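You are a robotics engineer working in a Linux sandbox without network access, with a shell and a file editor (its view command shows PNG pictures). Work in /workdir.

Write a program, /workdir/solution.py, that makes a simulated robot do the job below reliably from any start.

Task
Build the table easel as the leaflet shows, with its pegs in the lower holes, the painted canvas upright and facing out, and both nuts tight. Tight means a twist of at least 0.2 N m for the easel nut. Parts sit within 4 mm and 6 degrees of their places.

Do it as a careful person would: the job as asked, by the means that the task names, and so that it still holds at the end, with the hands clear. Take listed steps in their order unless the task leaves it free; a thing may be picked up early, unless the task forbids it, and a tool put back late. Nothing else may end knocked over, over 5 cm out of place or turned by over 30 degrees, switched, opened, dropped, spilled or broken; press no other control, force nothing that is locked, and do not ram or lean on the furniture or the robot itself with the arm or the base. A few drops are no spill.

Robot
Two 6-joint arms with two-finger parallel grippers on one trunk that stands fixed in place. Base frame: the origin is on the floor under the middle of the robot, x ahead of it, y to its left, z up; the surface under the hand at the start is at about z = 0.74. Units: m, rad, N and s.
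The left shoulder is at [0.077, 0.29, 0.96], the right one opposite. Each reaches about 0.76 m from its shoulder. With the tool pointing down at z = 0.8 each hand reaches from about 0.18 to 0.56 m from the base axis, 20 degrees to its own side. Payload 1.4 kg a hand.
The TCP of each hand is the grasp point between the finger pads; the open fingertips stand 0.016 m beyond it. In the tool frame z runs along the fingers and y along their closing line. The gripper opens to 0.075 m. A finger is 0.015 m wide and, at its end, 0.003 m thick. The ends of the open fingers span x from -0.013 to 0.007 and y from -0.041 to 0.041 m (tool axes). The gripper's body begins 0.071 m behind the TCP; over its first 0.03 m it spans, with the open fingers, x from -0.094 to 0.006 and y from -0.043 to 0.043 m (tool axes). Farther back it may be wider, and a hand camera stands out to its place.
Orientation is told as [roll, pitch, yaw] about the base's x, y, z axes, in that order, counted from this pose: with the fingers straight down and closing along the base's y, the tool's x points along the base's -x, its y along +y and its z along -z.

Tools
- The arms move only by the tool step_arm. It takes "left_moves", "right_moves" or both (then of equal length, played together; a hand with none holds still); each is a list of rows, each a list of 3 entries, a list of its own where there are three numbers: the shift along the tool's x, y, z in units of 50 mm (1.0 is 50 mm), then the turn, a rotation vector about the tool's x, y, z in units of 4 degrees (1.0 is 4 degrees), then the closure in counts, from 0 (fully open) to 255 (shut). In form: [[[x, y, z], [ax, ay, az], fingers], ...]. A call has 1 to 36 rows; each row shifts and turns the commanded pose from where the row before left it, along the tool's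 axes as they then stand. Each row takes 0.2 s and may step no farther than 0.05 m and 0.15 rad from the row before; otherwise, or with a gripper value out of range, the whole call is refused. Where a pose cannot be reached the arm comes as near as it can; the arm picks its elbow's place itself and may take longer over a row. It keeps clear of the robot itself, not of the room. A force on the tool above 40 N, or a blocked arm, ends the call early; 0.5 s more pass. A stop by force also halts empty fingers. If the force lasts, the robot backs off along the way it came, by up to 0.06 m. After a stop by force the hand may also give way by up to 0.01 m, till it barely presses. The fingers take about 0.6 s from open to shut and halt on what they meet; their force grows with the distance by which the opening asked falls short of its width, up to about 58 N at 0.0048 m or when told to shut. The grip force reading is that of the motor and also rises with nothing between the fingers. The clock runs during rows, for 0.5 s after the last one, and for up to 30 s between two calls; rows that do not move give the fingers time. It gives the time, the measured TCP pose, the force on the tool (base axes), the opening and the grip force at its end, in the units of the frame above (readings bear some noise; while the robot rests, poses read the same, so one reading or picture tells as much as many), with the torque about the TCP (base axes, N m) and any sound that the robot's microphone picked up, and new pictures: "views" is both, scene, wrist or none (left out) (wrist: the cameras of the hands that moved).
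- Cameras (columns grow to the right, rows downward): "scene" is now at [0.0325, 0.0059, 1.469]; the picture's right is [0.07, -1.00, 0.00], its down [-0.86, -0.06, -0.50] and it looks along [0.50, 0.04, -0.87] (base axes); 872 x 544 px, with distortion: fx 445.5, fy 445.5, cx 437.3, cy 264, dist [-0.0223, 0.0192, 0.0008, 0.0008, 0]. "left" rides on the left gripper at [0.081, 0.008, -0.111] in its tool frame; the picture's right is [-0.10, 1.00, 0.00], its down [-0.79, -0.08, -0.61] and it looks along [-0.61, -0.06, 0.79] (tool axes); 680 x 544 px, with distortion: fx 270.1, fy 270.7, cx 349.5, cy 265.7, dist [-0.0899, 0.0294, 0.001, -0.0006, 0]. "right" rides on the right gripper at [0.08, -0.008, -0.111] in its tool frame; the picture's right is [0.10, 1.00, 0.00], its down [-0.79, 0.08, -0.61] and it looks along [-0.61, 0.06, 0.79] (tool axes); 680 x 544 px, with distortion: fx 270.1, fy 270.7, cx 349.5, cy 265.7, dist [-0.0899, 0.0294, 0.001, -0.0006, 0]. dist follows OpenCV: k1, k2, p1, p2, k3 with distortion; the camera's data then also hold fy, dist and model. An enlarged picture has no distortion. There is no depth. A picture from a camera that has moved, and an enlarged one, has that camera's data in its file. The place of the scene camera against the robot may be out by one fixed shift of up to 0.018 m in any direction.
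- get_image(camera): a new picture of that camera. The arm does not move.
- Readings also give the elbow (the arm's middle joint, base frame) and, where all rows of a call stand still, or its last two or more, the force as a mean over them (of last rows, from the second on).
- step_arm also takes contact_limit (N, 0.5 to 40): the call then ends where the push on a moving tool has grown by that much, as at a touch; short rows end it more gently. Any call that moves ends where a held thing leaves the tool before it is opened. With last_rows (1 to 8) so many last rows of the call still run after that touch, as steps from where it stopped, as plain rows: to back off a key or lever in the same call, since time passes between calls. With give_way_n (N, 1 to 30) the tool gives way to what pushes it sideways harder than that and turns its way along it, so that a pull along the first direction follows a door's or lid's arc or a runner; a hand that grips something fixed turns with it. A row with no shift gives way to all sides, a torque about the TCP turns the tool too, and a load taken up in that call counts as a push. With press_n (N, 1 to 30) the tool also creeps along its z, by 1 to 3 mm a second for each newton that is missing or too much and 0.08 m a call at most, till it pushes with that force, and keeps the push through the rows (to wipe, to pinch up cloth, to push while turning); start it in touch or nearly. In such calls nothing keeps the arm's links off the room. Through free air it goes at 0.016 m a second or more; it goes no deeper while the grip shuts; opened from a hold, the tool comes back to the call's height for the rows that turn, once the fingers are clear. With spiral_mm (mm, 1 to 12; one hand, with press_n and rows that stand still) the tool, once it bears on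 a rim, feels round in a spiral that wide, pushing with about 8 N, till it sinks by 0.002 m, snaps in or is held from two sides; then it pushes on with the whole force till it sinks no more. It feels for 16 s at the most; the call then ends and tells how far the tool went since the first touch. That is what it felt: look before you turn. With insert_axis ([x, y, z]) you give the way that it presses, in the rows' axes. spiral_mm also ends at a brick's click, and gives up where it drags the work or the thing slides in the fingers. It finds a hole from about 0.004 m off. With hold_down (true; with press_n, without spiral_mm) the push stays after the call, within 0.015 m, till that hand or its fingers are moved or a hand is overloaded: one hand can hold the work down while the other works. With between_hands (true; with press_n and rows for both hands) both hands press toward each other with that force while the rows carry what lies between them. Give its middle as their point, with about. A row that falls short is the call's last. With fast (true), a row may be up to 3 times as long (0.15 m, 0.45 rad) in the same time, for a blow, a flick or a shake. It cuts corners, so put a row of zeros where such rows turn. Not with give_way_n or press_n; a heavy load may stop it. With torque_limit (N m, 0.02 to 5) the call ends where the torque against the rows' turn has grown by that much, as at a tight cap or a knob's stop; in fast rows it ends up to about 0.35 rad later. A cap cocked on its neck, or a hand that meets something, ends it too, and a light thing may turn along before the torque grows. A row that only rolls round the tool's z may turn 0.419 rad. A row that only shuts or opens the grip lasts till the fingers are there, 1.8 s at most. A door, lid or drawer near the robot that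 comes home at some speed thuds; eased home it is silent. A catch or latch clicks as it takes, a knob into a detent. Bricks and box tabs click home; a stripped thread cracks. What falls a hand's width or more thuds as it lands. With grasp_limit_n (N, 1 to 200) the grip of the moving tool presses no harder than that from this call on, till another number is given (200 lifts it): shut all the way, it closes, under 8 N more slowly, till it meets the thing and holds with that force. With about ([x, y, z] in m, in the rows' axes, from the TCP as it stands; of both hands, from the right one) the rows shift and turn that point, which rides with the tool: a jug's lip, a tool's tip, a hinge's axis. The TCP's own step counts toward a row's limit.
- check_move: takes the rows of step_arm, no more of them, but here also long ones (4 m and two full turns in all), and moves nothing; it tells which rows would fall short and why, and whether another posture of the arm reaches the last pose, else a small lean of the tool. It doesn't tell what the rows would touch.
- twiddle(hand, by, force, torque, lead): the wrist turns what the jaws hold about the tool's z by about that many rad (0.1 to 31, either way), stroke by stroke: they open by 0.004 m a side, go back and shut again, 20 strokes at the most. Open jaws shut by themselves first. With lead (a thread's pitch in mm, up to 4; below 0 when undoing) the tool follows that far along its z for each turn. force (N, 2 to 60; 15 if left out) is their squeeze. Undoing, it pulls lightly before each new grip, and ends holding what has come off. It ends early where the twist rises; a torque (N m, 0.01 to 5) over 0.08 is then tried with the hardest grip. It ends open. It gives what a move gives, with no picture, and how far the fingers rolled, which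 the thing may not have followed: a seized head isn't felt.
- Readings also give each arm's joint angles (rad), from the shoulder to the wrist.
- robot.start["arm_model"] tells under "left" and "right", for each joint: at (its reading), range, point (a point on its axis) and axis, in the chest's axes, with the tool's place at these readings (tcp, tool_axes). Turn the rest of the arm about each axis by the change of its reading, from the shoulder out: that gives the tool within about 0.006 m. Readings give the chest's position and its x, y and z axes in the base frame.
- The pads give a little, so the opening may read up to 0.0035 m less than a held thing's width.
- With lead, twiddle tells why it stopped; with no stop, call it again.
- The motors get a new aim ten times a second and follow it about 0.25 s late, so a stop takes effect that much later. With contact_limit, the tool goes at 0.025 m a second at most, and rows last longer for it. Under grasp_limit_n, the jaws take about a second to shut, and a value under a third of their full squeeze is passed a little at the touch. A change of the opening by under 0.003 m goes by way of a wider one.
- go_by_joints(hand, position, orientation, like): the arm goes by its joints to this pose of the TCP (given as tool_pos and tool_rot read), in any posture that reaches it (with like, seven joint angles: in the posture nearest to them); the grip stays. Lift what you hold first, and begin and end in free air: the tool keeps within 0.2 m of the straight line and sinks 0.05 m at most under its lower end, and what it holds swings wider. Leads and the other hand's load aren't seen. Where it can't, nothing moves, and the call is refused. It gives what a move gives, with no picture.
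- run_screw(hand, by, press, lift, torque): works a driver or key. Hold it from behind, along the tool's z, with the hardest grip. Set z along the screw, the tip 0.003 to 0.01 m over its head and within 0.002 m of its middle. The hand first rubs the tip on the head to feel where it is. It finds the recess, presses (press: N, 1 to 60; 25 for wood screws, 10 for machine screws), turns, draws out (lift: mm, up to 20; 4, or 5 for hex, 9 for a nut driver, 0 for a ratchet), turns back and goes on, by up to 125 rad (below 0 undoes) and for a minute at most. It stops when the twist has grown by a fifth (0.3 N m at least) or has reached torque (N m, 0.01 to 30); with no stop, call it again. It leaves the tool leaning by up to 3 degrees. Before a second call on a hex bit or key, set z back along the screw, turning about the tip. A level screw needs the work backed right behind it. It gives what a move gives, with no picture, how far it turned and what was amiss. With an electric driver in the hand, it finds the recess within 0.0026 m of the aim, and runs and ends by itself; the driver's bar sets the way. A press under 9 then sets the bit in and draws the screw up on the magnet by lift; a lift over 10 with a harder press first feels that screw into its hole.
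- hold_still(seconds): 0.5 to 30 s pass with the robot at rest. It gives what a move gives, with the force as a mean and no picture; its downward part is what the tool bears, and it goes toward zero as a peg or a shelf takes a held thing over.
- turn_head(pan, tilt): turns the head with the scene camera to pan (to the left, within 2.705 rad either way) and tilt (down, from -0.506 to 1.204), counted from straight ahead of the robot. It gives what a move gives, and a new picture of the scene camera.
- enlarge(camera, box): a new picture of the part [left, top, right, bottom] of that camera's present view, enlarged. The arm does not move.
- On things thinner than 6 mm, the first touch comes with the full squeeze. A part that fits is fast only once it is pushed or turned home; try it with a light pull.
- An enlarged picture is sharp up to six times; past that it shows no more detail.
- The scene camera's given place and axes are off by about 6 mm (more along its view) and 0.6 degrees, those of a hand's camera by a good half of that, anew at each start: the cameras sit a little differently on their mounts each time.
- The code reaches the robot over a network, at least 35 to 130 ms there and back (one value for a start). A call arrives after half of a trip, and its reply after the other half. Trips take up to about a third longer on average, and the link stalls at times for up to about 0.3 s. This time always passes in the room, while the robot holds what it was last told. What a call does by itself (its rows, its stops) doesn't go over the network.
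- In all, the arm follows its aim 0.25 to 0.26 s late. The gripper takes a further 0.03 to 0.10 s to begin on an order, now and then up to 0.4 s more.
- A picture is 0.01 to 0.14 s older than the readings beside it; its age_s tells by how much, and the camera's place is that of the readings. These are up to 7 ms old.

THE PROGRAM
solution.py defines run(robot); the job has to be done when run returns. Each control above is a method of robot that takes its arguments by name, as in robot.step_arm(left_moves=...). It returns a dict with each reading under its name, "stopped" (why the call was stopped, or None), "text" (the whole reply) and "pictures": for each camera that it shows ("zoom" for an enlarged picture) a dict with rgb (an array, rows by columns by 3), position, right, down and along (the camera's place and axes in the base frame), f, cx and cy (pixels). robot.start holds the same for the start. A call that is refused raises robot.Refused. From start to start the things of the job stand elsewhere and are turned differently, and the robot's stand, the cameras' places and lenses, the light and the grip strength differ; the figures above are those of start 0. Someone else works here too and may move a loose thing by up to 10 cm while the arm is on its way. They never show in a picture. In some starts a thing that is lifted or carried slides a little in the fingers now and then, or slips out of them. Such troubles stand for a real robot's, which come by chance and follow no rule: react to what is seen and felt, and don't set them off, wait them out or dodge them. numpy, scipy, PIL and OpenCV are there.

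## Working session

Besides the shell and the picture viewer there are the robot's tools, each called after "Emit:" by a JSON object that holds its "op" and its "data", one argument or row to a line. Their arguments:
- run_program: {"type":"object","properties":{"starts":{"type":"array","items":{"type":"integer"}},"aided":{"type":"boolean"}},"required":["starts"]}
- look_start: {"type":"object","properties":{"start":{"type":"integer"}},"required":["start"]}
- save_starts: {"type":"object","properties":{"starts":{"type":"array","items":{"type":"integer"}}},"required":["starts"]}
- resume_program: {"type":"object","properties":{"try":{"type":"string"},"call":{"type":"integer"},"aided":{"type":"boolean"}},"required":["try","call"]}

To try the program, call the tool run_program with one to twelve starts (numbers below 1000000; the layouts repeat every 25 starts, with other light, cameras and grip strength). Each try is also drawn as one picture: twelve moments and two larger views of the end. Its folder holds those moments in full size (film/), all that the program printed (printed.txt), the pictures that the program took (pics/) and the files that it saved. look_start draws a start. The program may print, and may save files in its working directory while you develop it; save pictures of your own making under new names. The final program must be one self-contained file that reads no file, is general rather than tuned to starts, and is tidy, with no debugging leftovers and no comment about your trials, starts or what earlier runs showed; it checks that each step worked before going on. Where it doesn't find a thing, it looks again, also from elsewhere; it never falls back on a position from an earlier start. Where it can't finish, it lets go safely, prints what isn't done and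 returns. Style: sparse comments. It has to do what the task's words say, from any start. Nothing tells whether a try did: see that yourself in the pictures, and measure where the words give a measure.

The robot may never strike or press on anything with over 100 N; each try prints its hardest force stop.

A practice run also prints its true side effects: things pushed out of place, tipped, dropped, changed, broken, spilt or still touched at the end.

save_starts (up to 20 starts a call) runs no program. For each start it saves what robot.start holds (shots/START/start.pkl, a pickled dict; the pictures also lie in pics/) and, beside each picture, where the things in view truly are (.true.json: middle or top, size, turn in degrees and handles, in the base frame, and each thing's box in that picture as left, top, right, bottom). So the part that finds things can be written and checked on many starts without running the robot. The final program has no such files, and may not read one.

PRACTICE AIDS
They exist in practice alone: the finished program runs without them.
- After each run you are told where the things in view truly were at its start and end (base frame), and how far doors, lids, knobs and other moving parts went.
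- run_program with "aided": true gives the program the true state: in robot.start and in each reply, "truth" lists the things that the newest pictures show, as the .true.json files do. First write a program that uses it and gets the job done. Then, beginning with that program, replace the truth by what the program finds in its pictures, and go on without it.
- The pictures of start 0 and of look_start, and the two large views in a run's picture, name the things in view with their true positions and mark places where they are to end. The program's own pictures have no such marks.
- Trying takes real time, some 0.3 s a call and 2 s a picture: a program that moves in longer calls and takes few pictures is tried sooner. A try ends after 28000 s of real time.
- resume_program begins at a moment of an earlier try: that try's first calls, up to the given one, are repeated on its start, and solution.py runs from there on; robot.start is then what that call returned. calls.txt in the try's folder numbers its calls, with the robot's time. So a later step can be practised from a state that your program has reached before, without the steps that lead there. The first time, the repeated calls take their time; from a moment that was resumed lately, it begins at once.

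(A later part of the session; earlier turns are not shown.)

```bash
cd /workdir/dev; cat plan.py
```

```text
import copy
import heapq
import itertools
from bench import *

FINGERTIP = (-0.003, 0, 0.016)
PADDING = np.r_[np.tile((0.016 - FINGER[:, 2]) * 0.035, 2), np.full(len(PALM), 0.004)]
NEVER = math.inf
PLATE = (SAME, Shape([(-300, 170, -431, 431, 788, 860)]))


class Grasp:
    """A tool pose T in a part's frame that has the point (mm) between the pads, depth mm along the fingers."""

    def __init__(self, point, close, down, tilt, width, cost=0., depth=16., spare=14.):
        R = np.array([np.cross(close, down), close, down]).T @ ry(math.radians(tilt))
        self.T = pose(R, np.array(point) / 1000 - R @ (FINGERTIP[0], 0, depth / 1000))
        self.width, self.open, self.cost = width / 1000, (width + spare * (width > 0)) / 1000, cost + (tilt / 60) ** 2
        self.final, self.skew, self.slant = self, 0., 0.

    def aslant(self, axis, degrees):
        """This grasp leant about a bar's length, the lower fingertip as high as before; good for a short carry."""
        other = copy.copy(self)
        other.final, other.slant = other, abs(math.radians(degrees))
        tip = shift(*apply(self.T, FINGERTIP))
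        other.T = shift(z=0.3 * self.width * other.slant) @ tip @ pose(rot(math.radians(degrees) * axis)) @ inv(tip) @ self.T
        other.cost = self.cost + 5 * other.slant
        return other

    def askew(self, pivot, turn, wider):
        """This grasp turned about a point (mm): a pinch that lines the part up with the pads once it is free."""
        other = copy.copy(self)
        other.skew = math.radians(np.linalg.norm(turn))
        other.T = mm(*pivot) @ pose(rot(np.radians(turn))) @ inv(mm(*pivot)) @ self.T
        other.open, other.cost = self.open + wider / 1000, self.cost + 3 * other.skew
        return other


def from_above(spots, close, width, low, tilts=(0, 15, 30, 40, 50, 60)):
    return [Grasp((x, y, low + 7 * abs(math.sin(math.radians(a)))), c * close, -EZ, a, width, cost)
            for x, y, cost in spots for c in (1, -1) for a in sorted({s * a for a in tilts for s in (1, -1)})]


def both_sides(spots, y=0.):
    return list(dict.fromkeys((s * x, y, cost) for x, cost in spots for s in (1, -1)))


GRASPS = {
    'rail': from_above(both_sides([(0, 0), (28, 0.2), (88, 0.8)]), EY, 30, 4),
    'foot': from_above([(0, 30, 0), (0, -30, 0.8), (0, -52, 1.2), (0, 96, 0.6)], EX, 32, 4),
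    'ledge': from_above(both_sides([(0, 0), (30, 0.2), (55, 0.4), (68, 0.5), (79, 0.6), (89, 0.8)], -9), EY, 46, 2.5, (0, 15, 30, 40, 46, 53, 60)),
    'head': from_above(both_sides([(0, 0), (25, 0.2), (50, 0.5), (74, 0.9)], -8), EY, 44, 4.5),
    'nut': [g for a in np.arange(0, 3.1, np.pi / 12) for g in from_above([(0, 0, 0)], rz(a) @ EY, 25.7, 3.5, (0, 12, 24, 36, 46, 53))],
    'upright': [Grasp((0, 0, z), c * EX, d * EY, a, 18, abs(z - 95) / 100, 7) for z in (75, 95, 120, 145) for c in (1, -1) for d in (1, -1)
                for a in range(-40, 41, 10)]
    + [Grasp((0, 0, z), c * EX, d * EY, 0, 18, 1.5, 12.5) for z in (75, 110, 145) for c in (1, -1) for d in (1, -1)],
    'peg': from_above([(0, -10, 0), (0, -13, 0.2)], EX, 13, -3.2, (0, 15, 25, 35, 42, 50)),
    'canvas': [Grasp((x, 0, 114), c * EY, -EZ, a, 14, abs(x) / 100, 8, 10) for x in (-84, -30, -15, 0, 15, 30, 84) for c in (1, -1)
               for a in range(-70, 71, 10)],
}
ASLANT = {kind: [g.aslant(axis, s * a) for g in GRASPS[kind] for a in angles for s in (1, -1)]
          for kind, axis, angles in (('rail', EX, (8, 15)), ('foot', EY, (8, 15)), ('ledge', EX, (5, 9)), ('head', EX, (7, 13)))}
PRESSES = [g for a in np.arange(0, 3.1, np.pi / 6)
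           for g in from_above([(0, 60.8, 0), (0, 40, 0.1), (0, 24, 0.3), (0, 92, 0.7), (0, -45, 0.5)], rz(a) @ EY, 0, 18, (0, 15, 30, 45))]
PINCHES = {g: [g.askew((0, 0, 117), b * EX, 8 + b * 0.35) for b in (8, 16, 24, 32, 38, 44, 50)] for g in GRASPS['canvas']}


class Room:
    """What an arm has to keep clear of: solids and, if given, the other arm's balls."""

    def __init__(self, arm, solids, other=None):
        self.arm, self.solids, self.other = arm, list(solids), other

    def gap(self, q, opening, load=None, limit=0.04):
        """The least distance of the arm, and of the balls that it carries, from the room and from itself."""
        arm, own = self.arm, hand_balls(opening)
        own[:, 3] += PADDING
        own = own if load is None else np.vstack([own, load])
        hand = moved(arm.pose(q), own)
        links = moved(arm.base.T, link_balls(arm.side, q)) + (0, 0, 0, 0.006)
        balls = np.vstack([hand, links])
        least = ball_gap(hand, links[:12], clearance(balls, self.solids, limit))
        if hand[:, 0].min() < 0.26:
            least = clearance(np.vstack([moved(fk(arm.side, q - arm.zero.q), own), links[10:]]), [PLATE], least, 0)
        return least if self.other is None else ball_gap(balls, self.other, least + 0.008) - 0.008

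    def cost(self, T, opening, load=None, least=0.0012):
        """How awkward a tool pose is."""
        q = self.arm.solve(T, 0.035)
        if q is None:
            return NEVER
        gap = self.gap(q, opening, load, 0.004)
        if gap < least:
            return NEVER
        margin = min((q - LOW).min(), (HIGH - q).min(), (q[2] + 1.33) * 0.4)
        return 0.04 / margin + max(0, 0.003 - gap) * 300

    def way_out(self, T, opening, load=None, far=0.045, ways=None):
        """A pose that the tool can back off to in a straight line, or None."""
        for way in ways or (unit(EZ - T[:3, 2]), EZ, -T[:3, 2], unit(0.4 * EZ - T[:3, 2] * (1, 1, 0))):
            if all(self.cost(shift(*way * far * k) @ T, opening, load, least) < NEVER for k, least in ((1, 0.0035), (0.6, 0.001), (0.3, 0.001))):
                return shift(*way * far) @ T
        return None

    def route(self, start, goal, opening, load=None):
        """Joint angles that lead from start to goal with room to spare, or None."""
        ends = [(q, self.gap(q, opening, load)) for q in (start, goal)]
        for room, tries in ((0.028, 60), (0.016, 200), (0.009, 500)):
            def spare(q):
                need = min([room] + [g - max(0.001, 0.3 * g) + 140 * room ** 2 * np.abs(q - end) @ LEVER for end, g in ends])
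                return self.gap(q, opening, load, 0.07) - need

            if found := self.explore(start, goal, spare, tries):
                return found
        return None

    def explore(self, start, goal, spare, tries):
        """Grows a tree of moves from either end, first straight back and up, till the two meet."""
        def free(a, b):
            length, at = np.abs(b - a) @ LEVER, 0.
            while at < length:
                room = spare(a + (b - a) * at / length)
                if room < 0:
                    return False
                at += max(room, 0.004) + 0.004
            return True

        if free(start, goal):
            return [start, goal]
        rng = np.random.default_rng(tries)
        trees = [[(start, None)], [(goal, None)]]
        low, high = np.maximum(LOW + 0.1, (-1.7, -0.9, -1.2, -2.6, -9, -9)), np.minimum(HIGH - 0.1, (1.7, 1.2, 9, 9, 9, 9))
        for k in range(tries):
            grown, other = trees[k % 2], trees[1 - k % 2]
            near = grown[-1] if k < 16 else grown[rng.integers(len(grown))]
            T = self.arm.pose(near[0])
            if k < 16 or k % 8 < 2:
                aim = self.arm.solve(shift(*0.05 * unit(EZ - T[:3, 2] + rng.normal(0, 0.4, 3))) @ T)
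            else:
                aim = near[0] + rng.normal(0, 0.25, 6) + (0, -0.25, 0, 0, 0, 0) if k % 8 < 6 else rng.uniform(low, high)
            if aim is None:
                continue
            aim = np.clip(aim, np.minimum(low, grown[0][0]), np.maximum(high, grown[0][0]))
            near = min(grown, key=lambda n: np.abs(n[0] - aim) @ LEVER)
            aim = near[0] + (aim - near[0]) * min(1, 0.3 / (np.abs(aim - near[0]) @ LEVER + 1e-9))
            if spare(aim) < 0 or not free(near[0], aim):
                continue
            grown.append((aim, near))
            meet = min(other, key=lambda n: np.abs(n[0] - aim) @ LEVER)
            if all(spare(aim + (meet[0] - aim) * t) > 0 for t in (0.5, 0.25, 0.75)) and free(aim, meet[0]):
                halves = [[], []]
                for half, node in ((halves[k % 2], grown[-1]), (halves[1 - k % 2], meet)):
                    while node:
                        half.append(node[0])
                        node = node[1]
                return self.shortened(halves[0][::-1] + halves[1], free)
        return None

    @staticmethod
    def shortened(path, free):
        for _ in range(3):
            dense = [q for a, b in zip(path, path[1:]) for q in (a, (2 * a + b) / 3, (a + 2 * b) / 3)] + path[-1:]
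            path, k = dense[:1], 0
            while k < len(dense) - 1:
                k = next((j for j in range(len(dense) - 1, k + 1, -1) if free(dense[k], dense[j])), k + 1)
                path.append(dense[k])
            path = path[::-1]
        return path[::-1]


def carried(kind, T):
    """The balls of a part that the tool holds at T in the part's frame."""
    return moved(inv(T), SKIN[kind])


FEET = [mm(x, -60.8) for x in (60, -60)]
FLOOR = SOCKET @ mm(z=4.6)
MIDDLE = mm(0, -60.8) @ FLOOR
HALF_TURN = pose(rz(np.pi))


class Slot:
    """A part's place T in the easel's frame, the slots that it goes on, and the shifts (mm, own axes) by which it comes there.

    The part meets them at its point key, mouth mm before it is home."""

    def __init__(self, kind, T, shifts, on=(), key=(0, 0, 0), mouth=0., span=0.1, turns=(SAME,)):
        self.kind, self.T, self.shifts, self.on, self.turns, self.part = kind, T, [mm(*s) for s in shifts], on, turns, None
        self.key, self.mouth, self.span = mm(*key) @ pose(rx(np.pi / 2 * (kind == 'peg'))), mouth / 1000, span

    def cost(self, room, easel, T, opening):
        """How awkward it is to put the part in with the tool at T in its frame."""
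        W = easel @ self.T
        if any(room.arm.solve(W @ s @ T, 0.035) is None for s in self.shifts + [SAME]):
            return NEVER
        room = Room(room.arm, room.solids + [(W, SHAPES[self.kind])], room.other)
        cost = room.cost(W @ T, opening)
        if cost == NEVER or room.way_out(W @ T, opening, far=0.03) is None:
            return NEVER
        room.solids.pop()
        return max([cost] + [room.cost(W @ s @ T, opening - 0.008) for s in self.shifts])

    def best_turn(self, room, easel, T, opening):
        return min(self.turns, key=lambda turn: self.cost(room, easel, turn @ T, opening))


class Thread(Slot):
    """A nut's place, which the tool has to be able to turn around."""

    def arc(self, room, W, T, opening):
        """The angles about the axis of W, from high to low, between which the tool can turn at T in that frame."""
        step = math.radians(10)
        fine = [all(room.cost(W @ mm(z=z) @ pose(rz(k * step)) @ T, opening, least=0.002) < NEVER for z in (12, 0)) for k in range(36)]
        run, best = 0, (0, 0)
        for k, ok in enumerate(fine + fine):
            run = (run + 1) * ok
            best = max(best, (min(run, 21), k))
        return best[1] * step, (best[1] - max(0, best[0] - 1)) * step

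    def cost(self, room, easel, T, opening):
        high, low = self.arc(room, easel @ self.T, T, opening)
        return 4 / (high - low) if high - low > 0.8 else NEVER

    def best_turn(self, room, easel, T, opening):
        return pose(rz(self.arc(room, easel @ self.T, T, opening)[0] - 0.1))


def easel_slots():
    """The steps of the leaflet."""
    either, rolls = (SAME, HALF_TURN), [pose(ry(a)) for a in np.radians(np.arange(-75, 46, 15))]
    rail = Slot('rail', SAME, [(0, 0, 30)], turns=either)
    feet = [Slot('foot', T, [(0, 0, 36), (0, 0, 18)], [rail], (0, 60.8, 9), 9, 0.11) for T in FEET]
    uprights = [Slot('upright', f.T @ FLOOR, [(0, 0, 48), (0, 0, 25)], [f], (0, 0, 0), 27.7, 0.1, either) for f in feet]
    pegs = [Slot('peg', u.T @ mm(0, -6, 62), [(0, -32, 0), (0, -14, 0)], [u], (0, 12, 0), 13, 0.07, rolls) for u in uprights]
    ledge = Slot('ledge', MIDDLE @ mm(z=68.5), [(0, 0, z) for z in (178, 150, 120, 90, 60, 30)], uprights, (0, 0, 0), 143.8, 0.17)
    canvas = Slot('canvas', MIDDLE @ mm(0, -13, 82.5), [(0, -16, 24), (0, -6, 12)], [ledge], (0, 0, 0), 8, 0.2)
    head = Slot('head', MIDDLE @ mm(z=212.3), [(0, 0, 40), (0, 0, 18)], uprights, (0, 0, 0), 20.7, 0.16)
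    nuts = [Thread('nut', u.T @ mm(z=226.4), [(0, 0, 26)], [u], (0, 0, 0), 6.6, 0.07) for u in uprights]
    return [rail, *feet, *uprights, *pegs, ledge, canvas, head, *nuts]


SITE = Shape([(-118, 118, -143, 68, 0, 60)])
RESTING = {'head': mm(z=2.6) @ pose(rx(-0.2)), 'peg': mm(z=6.5), 'upright': mm(z=6) @ LYING}


DRAGS = {'rail': [(88, 0, 18), (-88, 0, 18)], 'foot': [(0, -53, 18), (0, 100, 18)], 'ledge': [(87, -7, 13.8), (-87, -7, 13.8)],
         'head': [(74, -8, 13.8), (-74, -8, 13.8)], 'nut': [(0, 0, 14)]}


def fingertip(arm, at, slant):
    """The pose in which shut fingers, slanted away from the shoulder, touch a point from above."""
    swing, pitch, roll = slant
    R = rz(math.atan2(at[1] - 0.3 * arm.side, at[0] - 0.06) + swing) @ ry(-pitch) @ rz(roll) @ DOWN
    tips = moved(pose(R), hand_balls(0)[:2 * len(FINGER)])
    tips = tips[:, :3] - np.outer(tips[:, 3], EZ)
    return pose(R, at - tips[tips[:, 2].argmin()])


def trailed(W, shape, spot, step):
    """A part's pose after a spot on it has been drawn a short way, its far end trailing."""
    at = apply(W, spot)
    bar = (at - apply(W, shape.centre))[:2] * 2.3
    turn = (bar[0] * step[1] - bar[1] * step[0]) / (bar @ bar) if bar @ bar > 0.002 else 0
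    return shift(*at + step) @ pose(rz(turn)) @ shift(*-at) @ W


def cover(T, points):
    """The chart's cells under the outline of some points."""
    hull = cv2.convexHull(((apply(T, points)[:, :2] - Chart.LOW) / Chart.CELL)[:, ::-1].astype(np.int32))
    return cv2.fillConvexPoly(np.zeros(Chart.SIZE, np.uint8), hull, 1) > 0


def depth(mask):
    return cv2.distanceTransform(mask.astype(np.uint8), cv2.DIST_L2, 3) * Chart.CELL


class Planner(Bench):
    """Chooses the easel's site, grasps, and places to put things down."""

    def __init__(self, robot):
        super().__init__(robot)
        self.slots, self.site, self.failures, self.moves = easel_slots(), None, collections.Counter(), collections.Counter()

    @property
    def easel(self):
        return self.slots[0].part.world if self.slots[0].part else self.site

    def solids(self, but=()):
        return [t.solid for t in self.things if t not in but] + self.fixtures

    def room(self, arm, but=()):
        return Room(arm, self.solids(list(but) + [arm.held]), self.other(arm).balls())

    def loose(self, kind=None):
        built = [s.part for s in self.slots] + self.boards
        return [t for t in self.things if t not in built and kind in (None, t.kind)]

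    def built_before(self, slot, easel):
        solids = [(easel @ s.T, SHAPES[s.kind]) for s in self.slots[:self.slots.index(slot)]]
        return solids + [t.solid for t in self.boards + self.loose('canvas') * (slot.kind != 'canvas')] + self.fixtures

    def endings(self, slot, easel, beside=()):
        """The cost of putting a slot's part in, for each arm and grasp that can."""
        found = {}
        for arm in self.arms:
            room = Room(arm, self.built_before(slot, easel) + [t.solid for t in beside])
            costs = {}
            for grasp in GRASPS[slot.kind]:
                key = round(grasp.T[2, 0], 3) if slot.kind == 'nut' else grasp
                if key not in costs:
                    costs[key] = min(slot.cost(room, easel, turn @ grasp.T, grasp.open - 0.004) for turn in slot.turns)
                if costs[key] < NEVER:
                    found[arm, grasp] = costs[key] + grasp.cost
        return found

    def holds(self, kind, W, pairs, but=(), enough=999, more=()):
        """The cost of taking a part from W, or of putting it there, for those of the arms and grasps that can."""
        found, around = {}, self.solids(but) + list(more)
        for arm in self.arms:
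            grasps = [g for a, final in pairs if a is arm for g in [final] + PINCHES.get(final, [])]
            tools = W @ np.reshape([g.T for g in grasps], (-1, 4, 4))
            room = Room(arm, around + [(W, SHAPES[kind])])
            for k in np.flatnonzero((strain(arm.side, inv(arm.base.T) @ tools, 0.02) < NEVER) & (tools[:, 2, 2] < -0.2)):
                grasp, T = grasps[k], tools[k]
                cost = room.cost(T, grasp.open)
                if cost < NEVER and room.way_out(T, grasp.open) is not None and self.lift(Room(arm, around), kind, W, grasp) is not None:
                    found[arm, grasp] = cost + grasp.cost - grasp.final.cost + self.failures[arm, grasp.final]
                    if len(found) >= enough:
                        return found
        return found

    @staticmethod
    def lift(room, kind, W, grasp):
        """Where the tool can go with a part that it has gripped at W, or None."""
        T = W @ grasp.T
        if kind == 'canvas':
            return next((up for up in [shift(z=0.042) @ T] if room.cost(up, grasp.width) < NEVER), None)
        for way in (EZ, unit(2 * EZ - T[:3, 2] * (1, 1, 0)), unit(EZ - 2 * T[:3, 2] * (1, 1, 0))):
            if all(room.cost(shift(*way * far) @ T, grasp.width, carried(kind, grasp.T), least) < NEVER
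                   for far, least in ((0.035, 0.003), (0.018, -0.002))):
                return shift(*way * 0.035) @ T
        return None

    def levels(self):
        """The heights of the table and of the boards, each with the distance of the chart's cells from its rim."""
        on_boards = [cover(b.world, b.shape.points) for b in self.boards]
        X = self.table.place(np.indices(Chart.SIZE).transpose(1, 2, 0))
        table = self.clear & ~on_boards[0] & ~on_boards[1] & (X[..., 0] > self.edge + 0.012)
        return [(TABLE, depth(table))] + [(TABLE + 0.006, depth(on)) for on in on_boards]

    def choose_site(self):
        """A place on the bare table where one arm has the easel's back and the other its front within easy reach."""
        inside, best = self.levels()[0][1], (NEVER, None)
        soles = np.vstack([apply(T, SKIN['foot'][::4, :3]) for T in FEET] + [SKIN['rail'][::4, :3] * 0.9])
        for turn, x, y in itertools.product(range(0, 36, 5), np.arange(0.41, 0.56, 0.01), np.arange(-0.12, 0.18, 0.01)):
            site = pose(rz(math.radians(turn)), (x, y, TABLE))
            room = inside[self.table.cells(apply(site, soles))].min()
            cost = ((x - 0.435) / 0.04) ** 2 + ((y - 0.11) / 0.09) ** 2 + ((turn - 14 - 100 * y) / 9) ** 2
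            cost += 0.04 / (min(room, 0.035) + 1e-4) + 100 * (room < 0.012)
            if cost < best[0]:
                best = min(best, (cost + 0.5 * len(self.blockers(site)), site), key=lambda b: b[0])
        return best[1]

    def places(self, part, outside):
        """Poses at which a part would lie flat and free, each with the room around it; outside the site, or else near it."""
        shape, chart = part.shape, self.table
        taken = cover(self.easel, SITE.points) & outside
        for thing in self.things:
            for hull in thing.shape.hulls[thing in self.boards:] if thing is not part else ():
                taken |= cover(thing.world, hull)
        rest = RESTING.get(part.kind, SAME)
        rest = shift(*-apply(rest, shape.centre) * (1, 1, 0)) @ rest
        outline = apply(rest, SKIN[part.kind][::3, :3])
        grid = np.stack(np.meshgrid(np.arange(0.24, 0.67, 0.01), np.arange(-0.58, 0.6, 0.01), [0]), -1).reshape(-1, 3)
        apart, found = depth(~taken), []
        for z, inside in self.levels():
            spots = grid[np.minimum(inside, apart)[chart.cells(grid)] > 0.016]
            spots = spots[outside | (np.linalg.norm((spots - self.easel[:3, 3])[:, :2], axis=1) < 0.2)]
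            for yaw in np.radians(np.arange(0, 360, 15)) if len(spots) else ():
                at = chart.cells(spots[:, None] + outline @ rz(yaw).T)
                room = np.minimum(inside[at].min(1) + 0.004, apart[at].min(1))
                found += [(r, pose(rz(yaw), p + z * EZ) @ rest) for p, r in zip(spots, room) if r > 0.01]
        return list({(*np.round(W[:2, 3] / 0.03), round(yaw_of(W), 1)): (room, W) for room, W in sorted(found, key=lambda f: f[0])}.values())

    def stopover(self, part, starts, endings):
        """The cheapest way from a start to an ending by one or two places to put the part down: its cost and first leg; or None."""
        places = self.places(part, True) if starts and part.kind != 'canvas' else []
        if not places:
            return None
        outside, places = len(places), places + self.places(part, False)
        banned = np.where((np.arange(len(places)) < outside) | (not self.to_come(part)), 0, NEVER).astype(np.float32)
        grasps = list(dict.fromkeys(GRASPS[part.kind] + [grasp for _, grasp in starts]))
        pairs, tools = list(itertools.product(self.arms, grasps)), np.array([grasp.T for grasp in grasps])
        link = np.array([np.concatenate([strain(a.side, inv(a.base.T) @ W @ tools) for a in self.arms]) for _, W in places], np.float32)
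        lying = np.array([1.2 + 0.008 / room + np.linalg.norm(W[:3, 3] - part.world[:3, 3]) for room, W in places], np.float32)
        first, last = (np.array([costs.get(pair, NEVER) for pair in pairs], np.float32) for costs in (starts, endings))
        own = np.array([grasp.cost + self.failures[arm, grasp] for arm, grasp in pairs], np.float32)
        later, sound = self.to_come(part), set()
        for stops in (1, 2):
            for _ in range(250):
                value, hops = last + own * 0.01, []
                for hop in range(stops):
                    useful = np.flatnonzero(value < NEVER)
                    onward = np.c_[link[:, useful] + value[useful], np.full(len(link), NEVER, np.float32)]
                    there = link + (lying + (0 if hop else banned) + onward.min(1) + 1.5 / ((onward < NEVER).sum(1, dtype=np.float32) + 0.1))[:, None]
                    hops.append((there.argmin(0), np.r_[useful, 0][onward.argmin(1)]))
                    value = there.min(0) + own
                k = (value + first).argmin()
                cost, legs = value[k] + first[k], []
                if cost == NEVER:
                    break
                for place_for, pair_for in hops[::-1]:
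                    legs += [(place_for[k], k), (place_for[k], pair_for[place_for[k]])]
                    k = legs[-1][1]
                for leg in set(legs) - sound:
                    if self.holds(part.kind, places[leg[0]][1], [pairs[leg[1]]], [part], more=later if leg[0] < outside else ()):
                        sound.add(leg)
                    else:
                        link[leg] = NEVER
                        lying[leg[0]] += 0.25
                        own[leg[1]] += 0.05
                if sound >= set(legs):
                    return cost, *pairs[legs[0][1]], places[legs[0][0]][1]
        return None

    def to_come(self, part):
        """The parts of the easel that will stand by the time this part is wanted."""
        slot = self.slot_for(part)
        return [(self.easel @ s.T, SHAPES[s.kind]) for s in self.slots[:self.slots.index(slot)] if s.part is None]

    def slot_for(self, part):
        return next(s for s in self.slots if s.kind == part.kind and s.part is None)

    def starts(self, part, W=None, enough=999, more=()):
        """The grasps in which a part can be taken where it lies; aslant only where few others can."""
        found = {}
        for grasps in (GRASPS[part.kind], ASLANT.get(part.kind, [])):
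            if len(found) < min(enough, 4):
                found |= self.holds(part.kind, part.world if W is None else W, [(a, g) for a in self.arms for g in grasps], [part], enough, more)
        return found

    def drag_way(self, part):
        """An arm, and the tool poses and part poses along which a fingertip draws a part to where it can be gripped; or None."""
        around, skin = self.solids([part]), SKIN[part.kind] + (0, 0, 0.003, 0)
        least = min(0.002, clearance(moved(part.world, skin), around) - 0.001)
        inside = depth(self.clear | (depth(~cover(part.world, part.shape.points)) < 0.012))
        slants = np.radians(list(itertools.product((0, 15, -15, 30, -30, 45, -45), (30, 42, 52, 60, 66), (0, 50, -50, 90, -90))))
        steps = 0.02 * np.array([rz(a) @ EX for a in np.arange(12) * np.pi / 6])
        queue, done, order = [], set(), itertools.count()

        def cost(arm, W, spot, slant):
            return Room(arm, around + [(W, part.shape)]).cost(fingertip(arm, apply(W, spot) + 0.006 * EZ, slant), 0)

        for arm, spot in itertools.product(self.arms, np.array(DRAGS.get(part.kind, [])) / 1000):
            costs = np.array([cost(arm, part.world, spot, s) + 0.3 * s[1] for s in slants])
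            for k in np.argsort(costs)[:5]:
                start = fingertip(arm, apply(part.world, spot) + 0.006 * EZ, slants[k])
                if costs[k] < NEVER and Room(arm, self.solids()).way_out(start, 0) is not None:
                    heapq.heappush(queue, (0.02 * costs[k], next(order), 0.02 * costs[k], arm, spot, k, [part.world]))
        while queue and len(done) < 900:
            _, _, far, arm, spot, k, way = heapq.heappop(queue)
            W, at = way[-1], apply(way[-1], spot)
            cell = (arm, *spot, *np.round(at[:2] / 0.018), round(yaw_of(W) / 0.2))
            if cell in done or cost(arm, W, spot, slants[k]) == NEVER:
                continue
            done.add(cell)
            turned = [shift(*at) @ pose(rz(a)) @ shift(*-at) @ W for a in (0, 0.12, -0.12)]
            if len(way) > 2 and all(len(self.starts(part, T, 3)) > 2 for T in turned + way[-2:-1]):
                return arm, [fingertip(arm, apply(T, spot), slants[k]) for T in way], way
            for step in steps:
                T = trailed(trailed(W, part.shape, spot, step / 2), part.shape, spot, step / 2)
                balls = moved(T, skin)
                room = clearance(balls, around, 0.012)
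                if room > least and inside[self.table.cells(balls)].min() > 0.004:
                    more = far + 0.032 - room + (0.4 * np.linalg.norm(apply(way[-2], spot) - at + step) if len(way) > 1 else 0)
                    more += 8 * max(0, (apply(W, part.shape.centre) - at) @ step)
                    ahead = math.hypot(*(at + step - (0.4, 0.1 * arm.side, 0))[:2])
                    heapq.heappush(queue, (more + 0.8 * ahead, next(order), more, arm, spot, k, way + [T]))
        return None

    def blockers(self, easel):
        return [t for t in self.loose() if t.kind != 'rail' and clearance(moved(t.world, SKIN[t.kind]) + (0, 0, 0.01, 0), [(easel, SITE)]) < 0]
```

```bash
cd /workdir/dev; cat handle.py
```

```text
from plan import *


class Handler(Planner):
    """Looks at parts, takes them and puts them down."""

    unsure, tried, chance = False, None, np.random.default_rng(0)

    def load(self, arm):
        return moved(arm.held.T, SKIN[arm.held.kind]) if arm.held else None

    def go(self, arm, q, opening=None):
        """Takes an arm to joint angles, clear of everything."""
        route = self.room(arm).route(arm.q, q, arm.opening if opening is None else max(opening, arm.opening), self.load(arm))
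        if route is None:
            raise Trouble('there is no way for the %s arm' % arm.name)
        arm.travel(route, None if opening is None else closure(opening))

    def parking(self, arm):
        return pose(rz(1.2 * arm.side) @ DOWN, (0.13, 0.56 * arm.side, 0.98))

    def park(self, arm):
        if gap(arm.T, self.parking(arm))[0] > 0.05:
            self.go(arm, arm.solve(self.parking(arm), -1))

    def glance(self, arm, first=None):
        """Looks through a hand's camera at all that it shows, and gives the fits."""
        view, undo = self.shoot(arm), self.belief.snapshot()
        shown = sorted(self.showing(view, self.things), key=lambda t: (t is first, -t.shape.radius))
        fits = self.sights(view, shown)
        resting = [t for t in shown if t.parent is None and t is not self.slots[0].part and fits[t].count > 25]
        if len(resting) > 2 and sum(fits[t].good for t in resting) < len(resting) / 2:
            for lead in [resting] + [[t] for t in resting[:5]] + [None]:
                undo()
                arm.refresh()
                if lead:
                    arm.distrust(0.3)
                    again = self.sights(view, [t for t in shown if [t] != lead]) if self.sight(view, lead, 0.5, True).good else {}
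                    if sum(again[t].good for t in resting if t in again) >= max(2, 0.6 * len(resting)):
                        fits |= again
                        break
            self.note('lost', arm.name, lead and len(lead))
        if any(fit.count > 40 and fit.quality < 0.4 and thing in self.loose() for thing, fit in fits.items()):
            self.unsure = True
        return fits

    def sights(self, view, things):
        return {t: self.sight(view, [t], 0.6 if t in self.boards else 0.72, t in self.boards) for t in things}

    def lens(self, arm):
        return self.lenses[arm.name if arm else 'scene']

    def zoom(self, arm, T, at, span):
        return float(np.clip(self.lens(arm)['size'][1] * apply(inv(T), at)[2] / self.lens(arm)['f'] / span, 1.05, 6))

    def look(self, arm, groups, at, span):
        """An enlarged look at a point, span wide, through a hand's camera or the head's."""
        view = self.shoot(arm, at, self.zoom(arm, (arm.camera if arm else self.head).world, at, span))
        return [self.sight(view, group) for group in groups]

    def prospect(self, arm, parts, K, span, q=None):
        """The doubt that a look would leave about each part, in the axes of the pose K; with q, from those joint angles."""
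        T = self.head.world if arm is None else arm.camera.world if q is None else arm.pose(q) @ arm.camera.T
        view = Outlook(self.lens(arm), Frame(T), K[:3, 3], self.zoom(arm, T, K[:3, 3], span))
        bodies = [(SAME, Balls(a.balls(q if a is arm else None))) for a in self.arms]
        doubts = []
        for part in parts:
            t = Trace(view, K, [part.solid], [o.solid for o in self.things if o is not part] + bodies, 14.)
            if len(t) < 10:
                doubts.append(spread(50, 1.5))
                continue
            J = t.rates(t.n)
            doubts.append(np.linalg.inv(J.T @ J / max(1., len(t) / 30.) ** 0.5 + np.linalg.inv(spread(50, 1.5))) + self.blur(view, K, t.P))
        return doubts

    def vantage(self, arm, parts, K, span, weights, room):
        """Joint angles from which a hand's camera best shows how the parts lie to each other, beside the other cameras."""
        known = sum(np.linalg.inv(sum(self.prospect(eye, parts, K, span))) for eye in (self.other(arm), None))
        rng, best = np.random.default_rng(2), (math.sqrt(weights @ np.diag(np.linalg.inv(known))), None)
        before, count = best[0], 0
        heading = math.atan2(K[1, 3] - 0.3 * arm.side, K[0, 3] - 0.06)
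        for _ in range(700):
            yaw, pitch, swing, roll = rng.uniform((-0.5, -1.4, -1.2, -1.9), (0.5, 0, 1.2, 1.9))
            R = rz(heading + yaw) @ ry(pitch) @ rx(swing) @ rz(roll) @ DOWN
            subject = apply(arm.camera.T, unit(rng.uniform((-0.8, -0.75, 1), (0.8, 0.1, 1))) * rng.uniform(0.12, 0.26))
            q = arm.solve(pose(R, K[:3, 3] - R @ subject), 0.1)
            if q is None or room.gap(q, WIDEST) < 0.025:
                continue
            doubt = np.linalg.inv(known + np.linalg.inv(sum(self.prospect(arm, parts, K, span, q))))
            best = min(best, (math.sqrt(weights @ np.diag(doubt)) + 1e-4 * np.abs(q - arm.q) @ LEVER, q), key=lambda b: b[0])
            count += 1
            if count == 45:
                break
        self.note('vantage', before * 1000, best[0] * 1000, count)
        return best[1] if before > 0.0004 and best[0] < 0.8 * before else None

    def watch(self, eyes, parts, K, span):
        """Looks at parts around the pose K through the cameras that show them; gives those seen, and those missed."""
        seen, missed = set(), set()
        for eye in eyes:
            shown = [p for p, d in zip(parts, self.prospect(eye, parts, K, span)) if d[0, 0] < 0.04 ** 2]
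            if len(shown) > 1 or (shown and eye and eye.held):
                for part, fit in zip(shown, self.look(eye, [[p] for p in shown], K[:3, 3], span)):
                    (seen if fit.good else missed if fit.count > 20 else set()).add(part)
        return seen, missed - seen

    def review(self):
        """Looks over the whole table and finds the parts that have moved."""
        for arm in self.arms:
            self.park(arm)
        view = self.survey_view()
        if self.slots[0].part and not self.slots[1].part and not self.sight(view, [self.slots[0].part]).good:
            self.slots[0].part = None
        for thing in self.loose():
            if thing.parent is None:
                self.belief.loosen(thing, spread(1.5, 1), thing.world @ shift(*thing.shape.centre))
                fit = self.sight(view, [thing])
                if not fit.good and fit.count > 25:
                    self.forget(thing)
        if self.missing():
            self.discover(view, self.on_table)
        self.unsure = False

    def in_sight(self, view, points, bodies):
        u, z = view.project(points)
        seen = view.inside(u, 20) & (z > 0.02)
        for T, shape in self.solids(self.boards) + [(SAME, Balls(balls)) for balls in bodies]:
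            seen[seen] = ~shape.hides(apply(inv(T), points[seen]), apply(inv(T), view.eye), 0.006)
        return seen

    def hunt(self, looks, kind=None):
        """Looks for missing parts through the hands' cameras, first where the head cannot see."""
        grid = np.stack(np.meshgrid(np.arange(self.edge, 0.81, 0.025), np.arange(-0.64, 0.62, 0.025), [TABLE + 0.01]), -1).reshape(-1, 3)
        grid = grid[self.on_table[self.table.cells(grid)]]
        overview = Outlook(self.lens(None), self.head, grid[0], 1)
        worth = np.where(self.in_sight(overview, grid, [a.balls() for a in self.arms]), 0.04, 1.)
        for _ in range(looks):
            if not [k for k in self.missing() if kind in (None, k)]:
                break
            options = []
            for arm in self.arms:
                room = Room(arm, self.solids())
                for reach, bearing, z, yaw, pitch, roll in self.chance.uniform((0.2, -1, 0.86, -0.8, -1.2, -1.9), (0.68, 0.7, 1.1, 0.8, 0, 1.9), (400, 6)):
                    R = rz(bearing * arm.side)
                    q = arm.solve(pose(R @ rz(yaw) @ ry(pitch) @ rz(roll) @ DOWN, R @ (reach, 0, z) + (0.06, 0.3 * arm.side, 0)), 0.1)
                    if q is not None and room.gap(q, WIDEST) > 0.03:
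                        view = Outlook(self.lens(arm), Frame(arm.pose(q) @ arm.camera.T), grid[0], 1)
                        ray = view.eye - grid
                        seen = self.in_sight(view, grid, [arm.balls(q, WIDEST)]) & (ray[:, 2] > 2.2 * (ray * ray).sum(1))
                        options.append((worth @ seen, arm, q, seen))
            _, arm, q, seen = max(options, key=lambda o: o[0])
            self.park(self.other(arm))
            self.go(arm, q, WIDEST)
            self.glance(arm)
            self.discover(self.shoot(arm), self.on_table)
            worth[seen] *= 0.1

    def calibrate(self, arm):
        """Learns an arm's errors from looks at the things on its side."""
        board = self.boards[arm.side < 0].world[:3, 3]
        for x, y, z, yaw, pitch, roll in ((-0.06, 0, 0.93, 0, 15, 0), (-0.08, -0.07, 0.88, -65, 10, 15), (-0.09, -0.14, 0.9, 20, 30, -20)):
            R = ry(-math.radians(pitch)) @ rx(math.radians(roll) * arm.side) @ rz(math.radians(yaw) * arm.side) @ DOWN
            for up in (0, 0.03, 0.06):
                q = arm.solve(pose(R, (min(board[0], 0.48) + x, board[1] + y * arm.side, z + up)))
                if q is not None and self.room(arm).gap(q, WIDEST) > 0.03:
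                    self.go(arm, q)
                    self.glance(arm)
                    break

    def close_look(self, arm, part, at):
        """Makes sure of a part from just above it."""
        self.belief.loosen(part, spread(1, 0.7), part.world @ shift(*part.shape.centre))
        fit = self.glance(arm, part).get(part)
        closer = self.look(arm, [[part]], at, min(0.16, 4 * part.shape.radius))[0]
        if not (fit and fit.good) and not (closer.good and closer.quality > 0.85):
            self.forget(part)
            self.unsure = True
        if self.unsure:
            raise Trouble('a part is not where it was')

    def surround(self, arm, part, grasp, goal, above):
        near = blend(goal, above, 0.45)
        arm.follow(arm.steps(near), True, closure(grasp.open))
        arm.settle(near, (2, 1.5, 2), 1.2, 3)
        arm.line(goal, 0.04)
        miss = arm.settle(goal, (1.2, 1.5, 1.2), 1.2, 3)
        self.note('take', part.kind, miss)
        if np.abs(miss[:3]).max() > 0.004:
            arm.line(above)
            raise Trouble('the fingers did not get around the %s' % part.kind)

    def seize(self, arm, part, grasp):
        """Grips a part after a close look at it."""
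        self.tried = arm, grasp.final
        above = self.room(arm).way_out(part.world @ grasp.T, grasp.open)
        if above is None:
            raise Trouble('the %s is not to be reached' % part.kind)
        self.go(arm, arm.solve(above), grasp.open + 0.008)
        self.close_look(arm, part, (part.world @ grasp.T)[:3, 3])
        room, goal = self.room(arm), part.world @ grasp.T
        rise = next((z for z in np.arange(0, 0.004, 0.0005) if room.cost(shift(z=z) @ goal, grasp.open) < NEVER), None)
        above = None if rise is None else room.way_out(shift(z=rise) @ goal, grasp.open)
        if above is None:
            raise Trouble('the %s lies otherwise than it seemed' % part.kind)
        self.surround(arm, part, grasp, shift(z=rise) @ goal, above)
        arm.grip(0, 9 if grasp.skew else 45)
        self.note('width', arm.opening, grasp.width)
        if not -0.005 < arm.opening - grasp.width < 0.003 + 0.025 * grasp.skew + 0.012 * grasp.slant:
            arm.grip(grasp.open)
            arm.line(above)
            self.unsure = True
            raise Trouble('the fingers missed the %s' % part.kind)
        arm.held, arm.width = part, grasp.width - 0.001
        self.belief.attach(part, arm.tool)

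    def take(self, arm, part, grasp):
        self.park(self.other(arm))
        self.seize(arm, part, grasp)
        up = self.lift(self.room(arm), part.kind, part.world, grasp)
        arm.line(shift(z=0.03) @ arm.T if up is None else up @ inv(part.world @ grasp.T) @ arm.T, 0.04)
        if grasp.skew:
            arm.grip(0, 45)
            self.note('width', arm.opening, grasp.width)
            part.T = inv(grasp.final.T) @ grasp.T @ part.T
        self.held_flat(arm, grasp)
        self.feel(arm)

    def held_flat(self, arm, grasp):
        """Takes in that the pads have drawn the part in between them."""
        M, loose = adjoint(grasp.final.T), 1 + 8 * grasp.skew + 30 * grasp.slant
        self.belief.loosen(arm.held, spread((0.7 * loose, 3, 0.7 * loose), (4, 1.5 * loose, 4)), arm.T)
        self.belief.insist(arm.held, arm.tool, inv(grasp.final.T), M @ spread((300, 0.4 * loose, 300), (0.8 * loose, 300, 0.8 * loose)) @ M.T)

    def feel(self, arm):
        """Finds how the held part lies in the fingers now."""
        part, before = arm.held, arm.held.T
        for size in (0.5, 3, 7):
            self.belief.loosen(part, spread((size, 0.05 * size, size), (0.2 * size, 2 * size, 0.2 * size)), arm.T)
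            if self.look(arm, [[part]], arm.T[:3, 3], min(0.2, 4 * part.shape.radius) * (1 + size / 8))[0].good:
                return self.note('feel', size, offset(SAME, part.T @ inv(before)))
        raise Trouble('the %s is not to be seen in the hand' % part.kind)

    def let_go(self, arm, spare=0.012):
        part = arm.held
        self.belief.attach(part, None)
        self.belief.loosen(part, spread(1, 1), arm.T)
        arm.held, opening = None, arm.width + 0.002 + spare
        arm.grip(opening)
        self.back_off(arm, opening)

    def back_off(self, arm, opening):
        room = self.room(arm)
        away = room.way_out(arm.T, opening)
        if away is None:
            away = room.way_out(arm.T, opening, far=0.03)
        arm.line(arm.T @ shift(z=-0.03) if away is None else away)

    @staticmethod
    def present_grasp(arm):
        grasp = Grasp((0, 0, 0), EY, -EZ, 0, arm.width * 1000)
        grasp.T = inv(arm.held.T)
        return grasp

    def put_down(self, arm, W):
        """Lays the held part at W, where it rests on the table or a board."""
        part = arm.held
        above = self.lift(self.room(arm), part.kind, W, self.present_grasp(arm))
        if above is None:
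            raise Trouble('the %s cannot be put there' % part.kind)
        self.go(arm, arm.solve(above))
        self.feel(arm)
        self.glance(arm, part)
        near = shift(z=0.008) @ W @ inv(part.T)
        arm.line(near)
        arm.settle(near, 2, 0.8, 3, part.T)
        arm.line(shift(z=-0.0015) @ W @ inv(part.T), 0.03, False)
        self.note('down', offset(W, part.world))
        self.let_go(arm)
        self.glance(arm, part)
        self.ground(part)

    def drag(self, part, found):
        """Draws a part that cannot be gripped where it lies to a better place, under a fingertip."""
        arm, poses, way = found
        self.tried = arm, part
        self.note('drag', part.kind, arm.name, len(poses), poses[0][:3, 2], poses[0][:3, 3], poses[-1][:3, 3])
        self.park(self.other(arm))
        self.go(arm, arm.solve(Room(arm, self.solids()).way_out(shift(z=0.006) @ poses[0], 0)), 0.03)
        self.close_look(arm, part, poses[0][:3, 3])
        change = shift(*(part.world @ inv(way[0]) @ poses[0] - poses[0])[:3, 3])
        poses = [change @ blend(A, B, t) for A, B in zip(poses, poses[1:]) for t in (0, 1 / 3, 2 / 3)] + [change @ poses[-1]] * 3
        arm.follow(arm.steps(shift(z=0.006) @ poses[0]), True, closure(0))
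        arm.settle(shift(z=0.004) @ poses[0], 1.5, 1.5, 2)
        arm.push(poses[:1] * 2, -2 * EZ, FINGERTIP)
        arm.push(poses[:1] * 2, -4.5 * EZ, FINGERTIP)
        lead = np.zeros(3)
        for k in [*range(0, len(poses) - 3, 6), len(poses) - 2, len(poses) - 2]:
            arm.push(poses[k:k + 7], -4.5 * EZ + lead, FINGERTIP)
            lead = np.clip(lead + 110 * (poses[k:k + 7][-1] - arm.T)[:3, 3] * (1, 1, 0), -3, 3)
        self.note('dragged', (arm.T - poses[-1])[:3, 3] * 1000, arm.force)
        at = shift(*arm.T[:3, 3])
        self.belief.put(part, None, shift(*(arm.T - poses[-1])[:3, 3] * (1, 1, 0)) @ change @ way[-1], spread(1, 3))
        self.belief.loosen(part, spread((6, 6, 2), (1, 1, 10)), at)
        arm.push([arm.T] * 2, 0 * EZ, FINGERTIP)
        arm.line(shift(z=0.007) @ arm.T, free=False)
        self.back_off(arm, 0)
        arm.grip(0.05)
        fit = self.glance(arm, part).get(part)
        if fit and fit.good:
            self.note('lies', offset(change @ way[-1], part.world))
            self.ground(part)
        else:
            self.forget(part)
        self.review()
```

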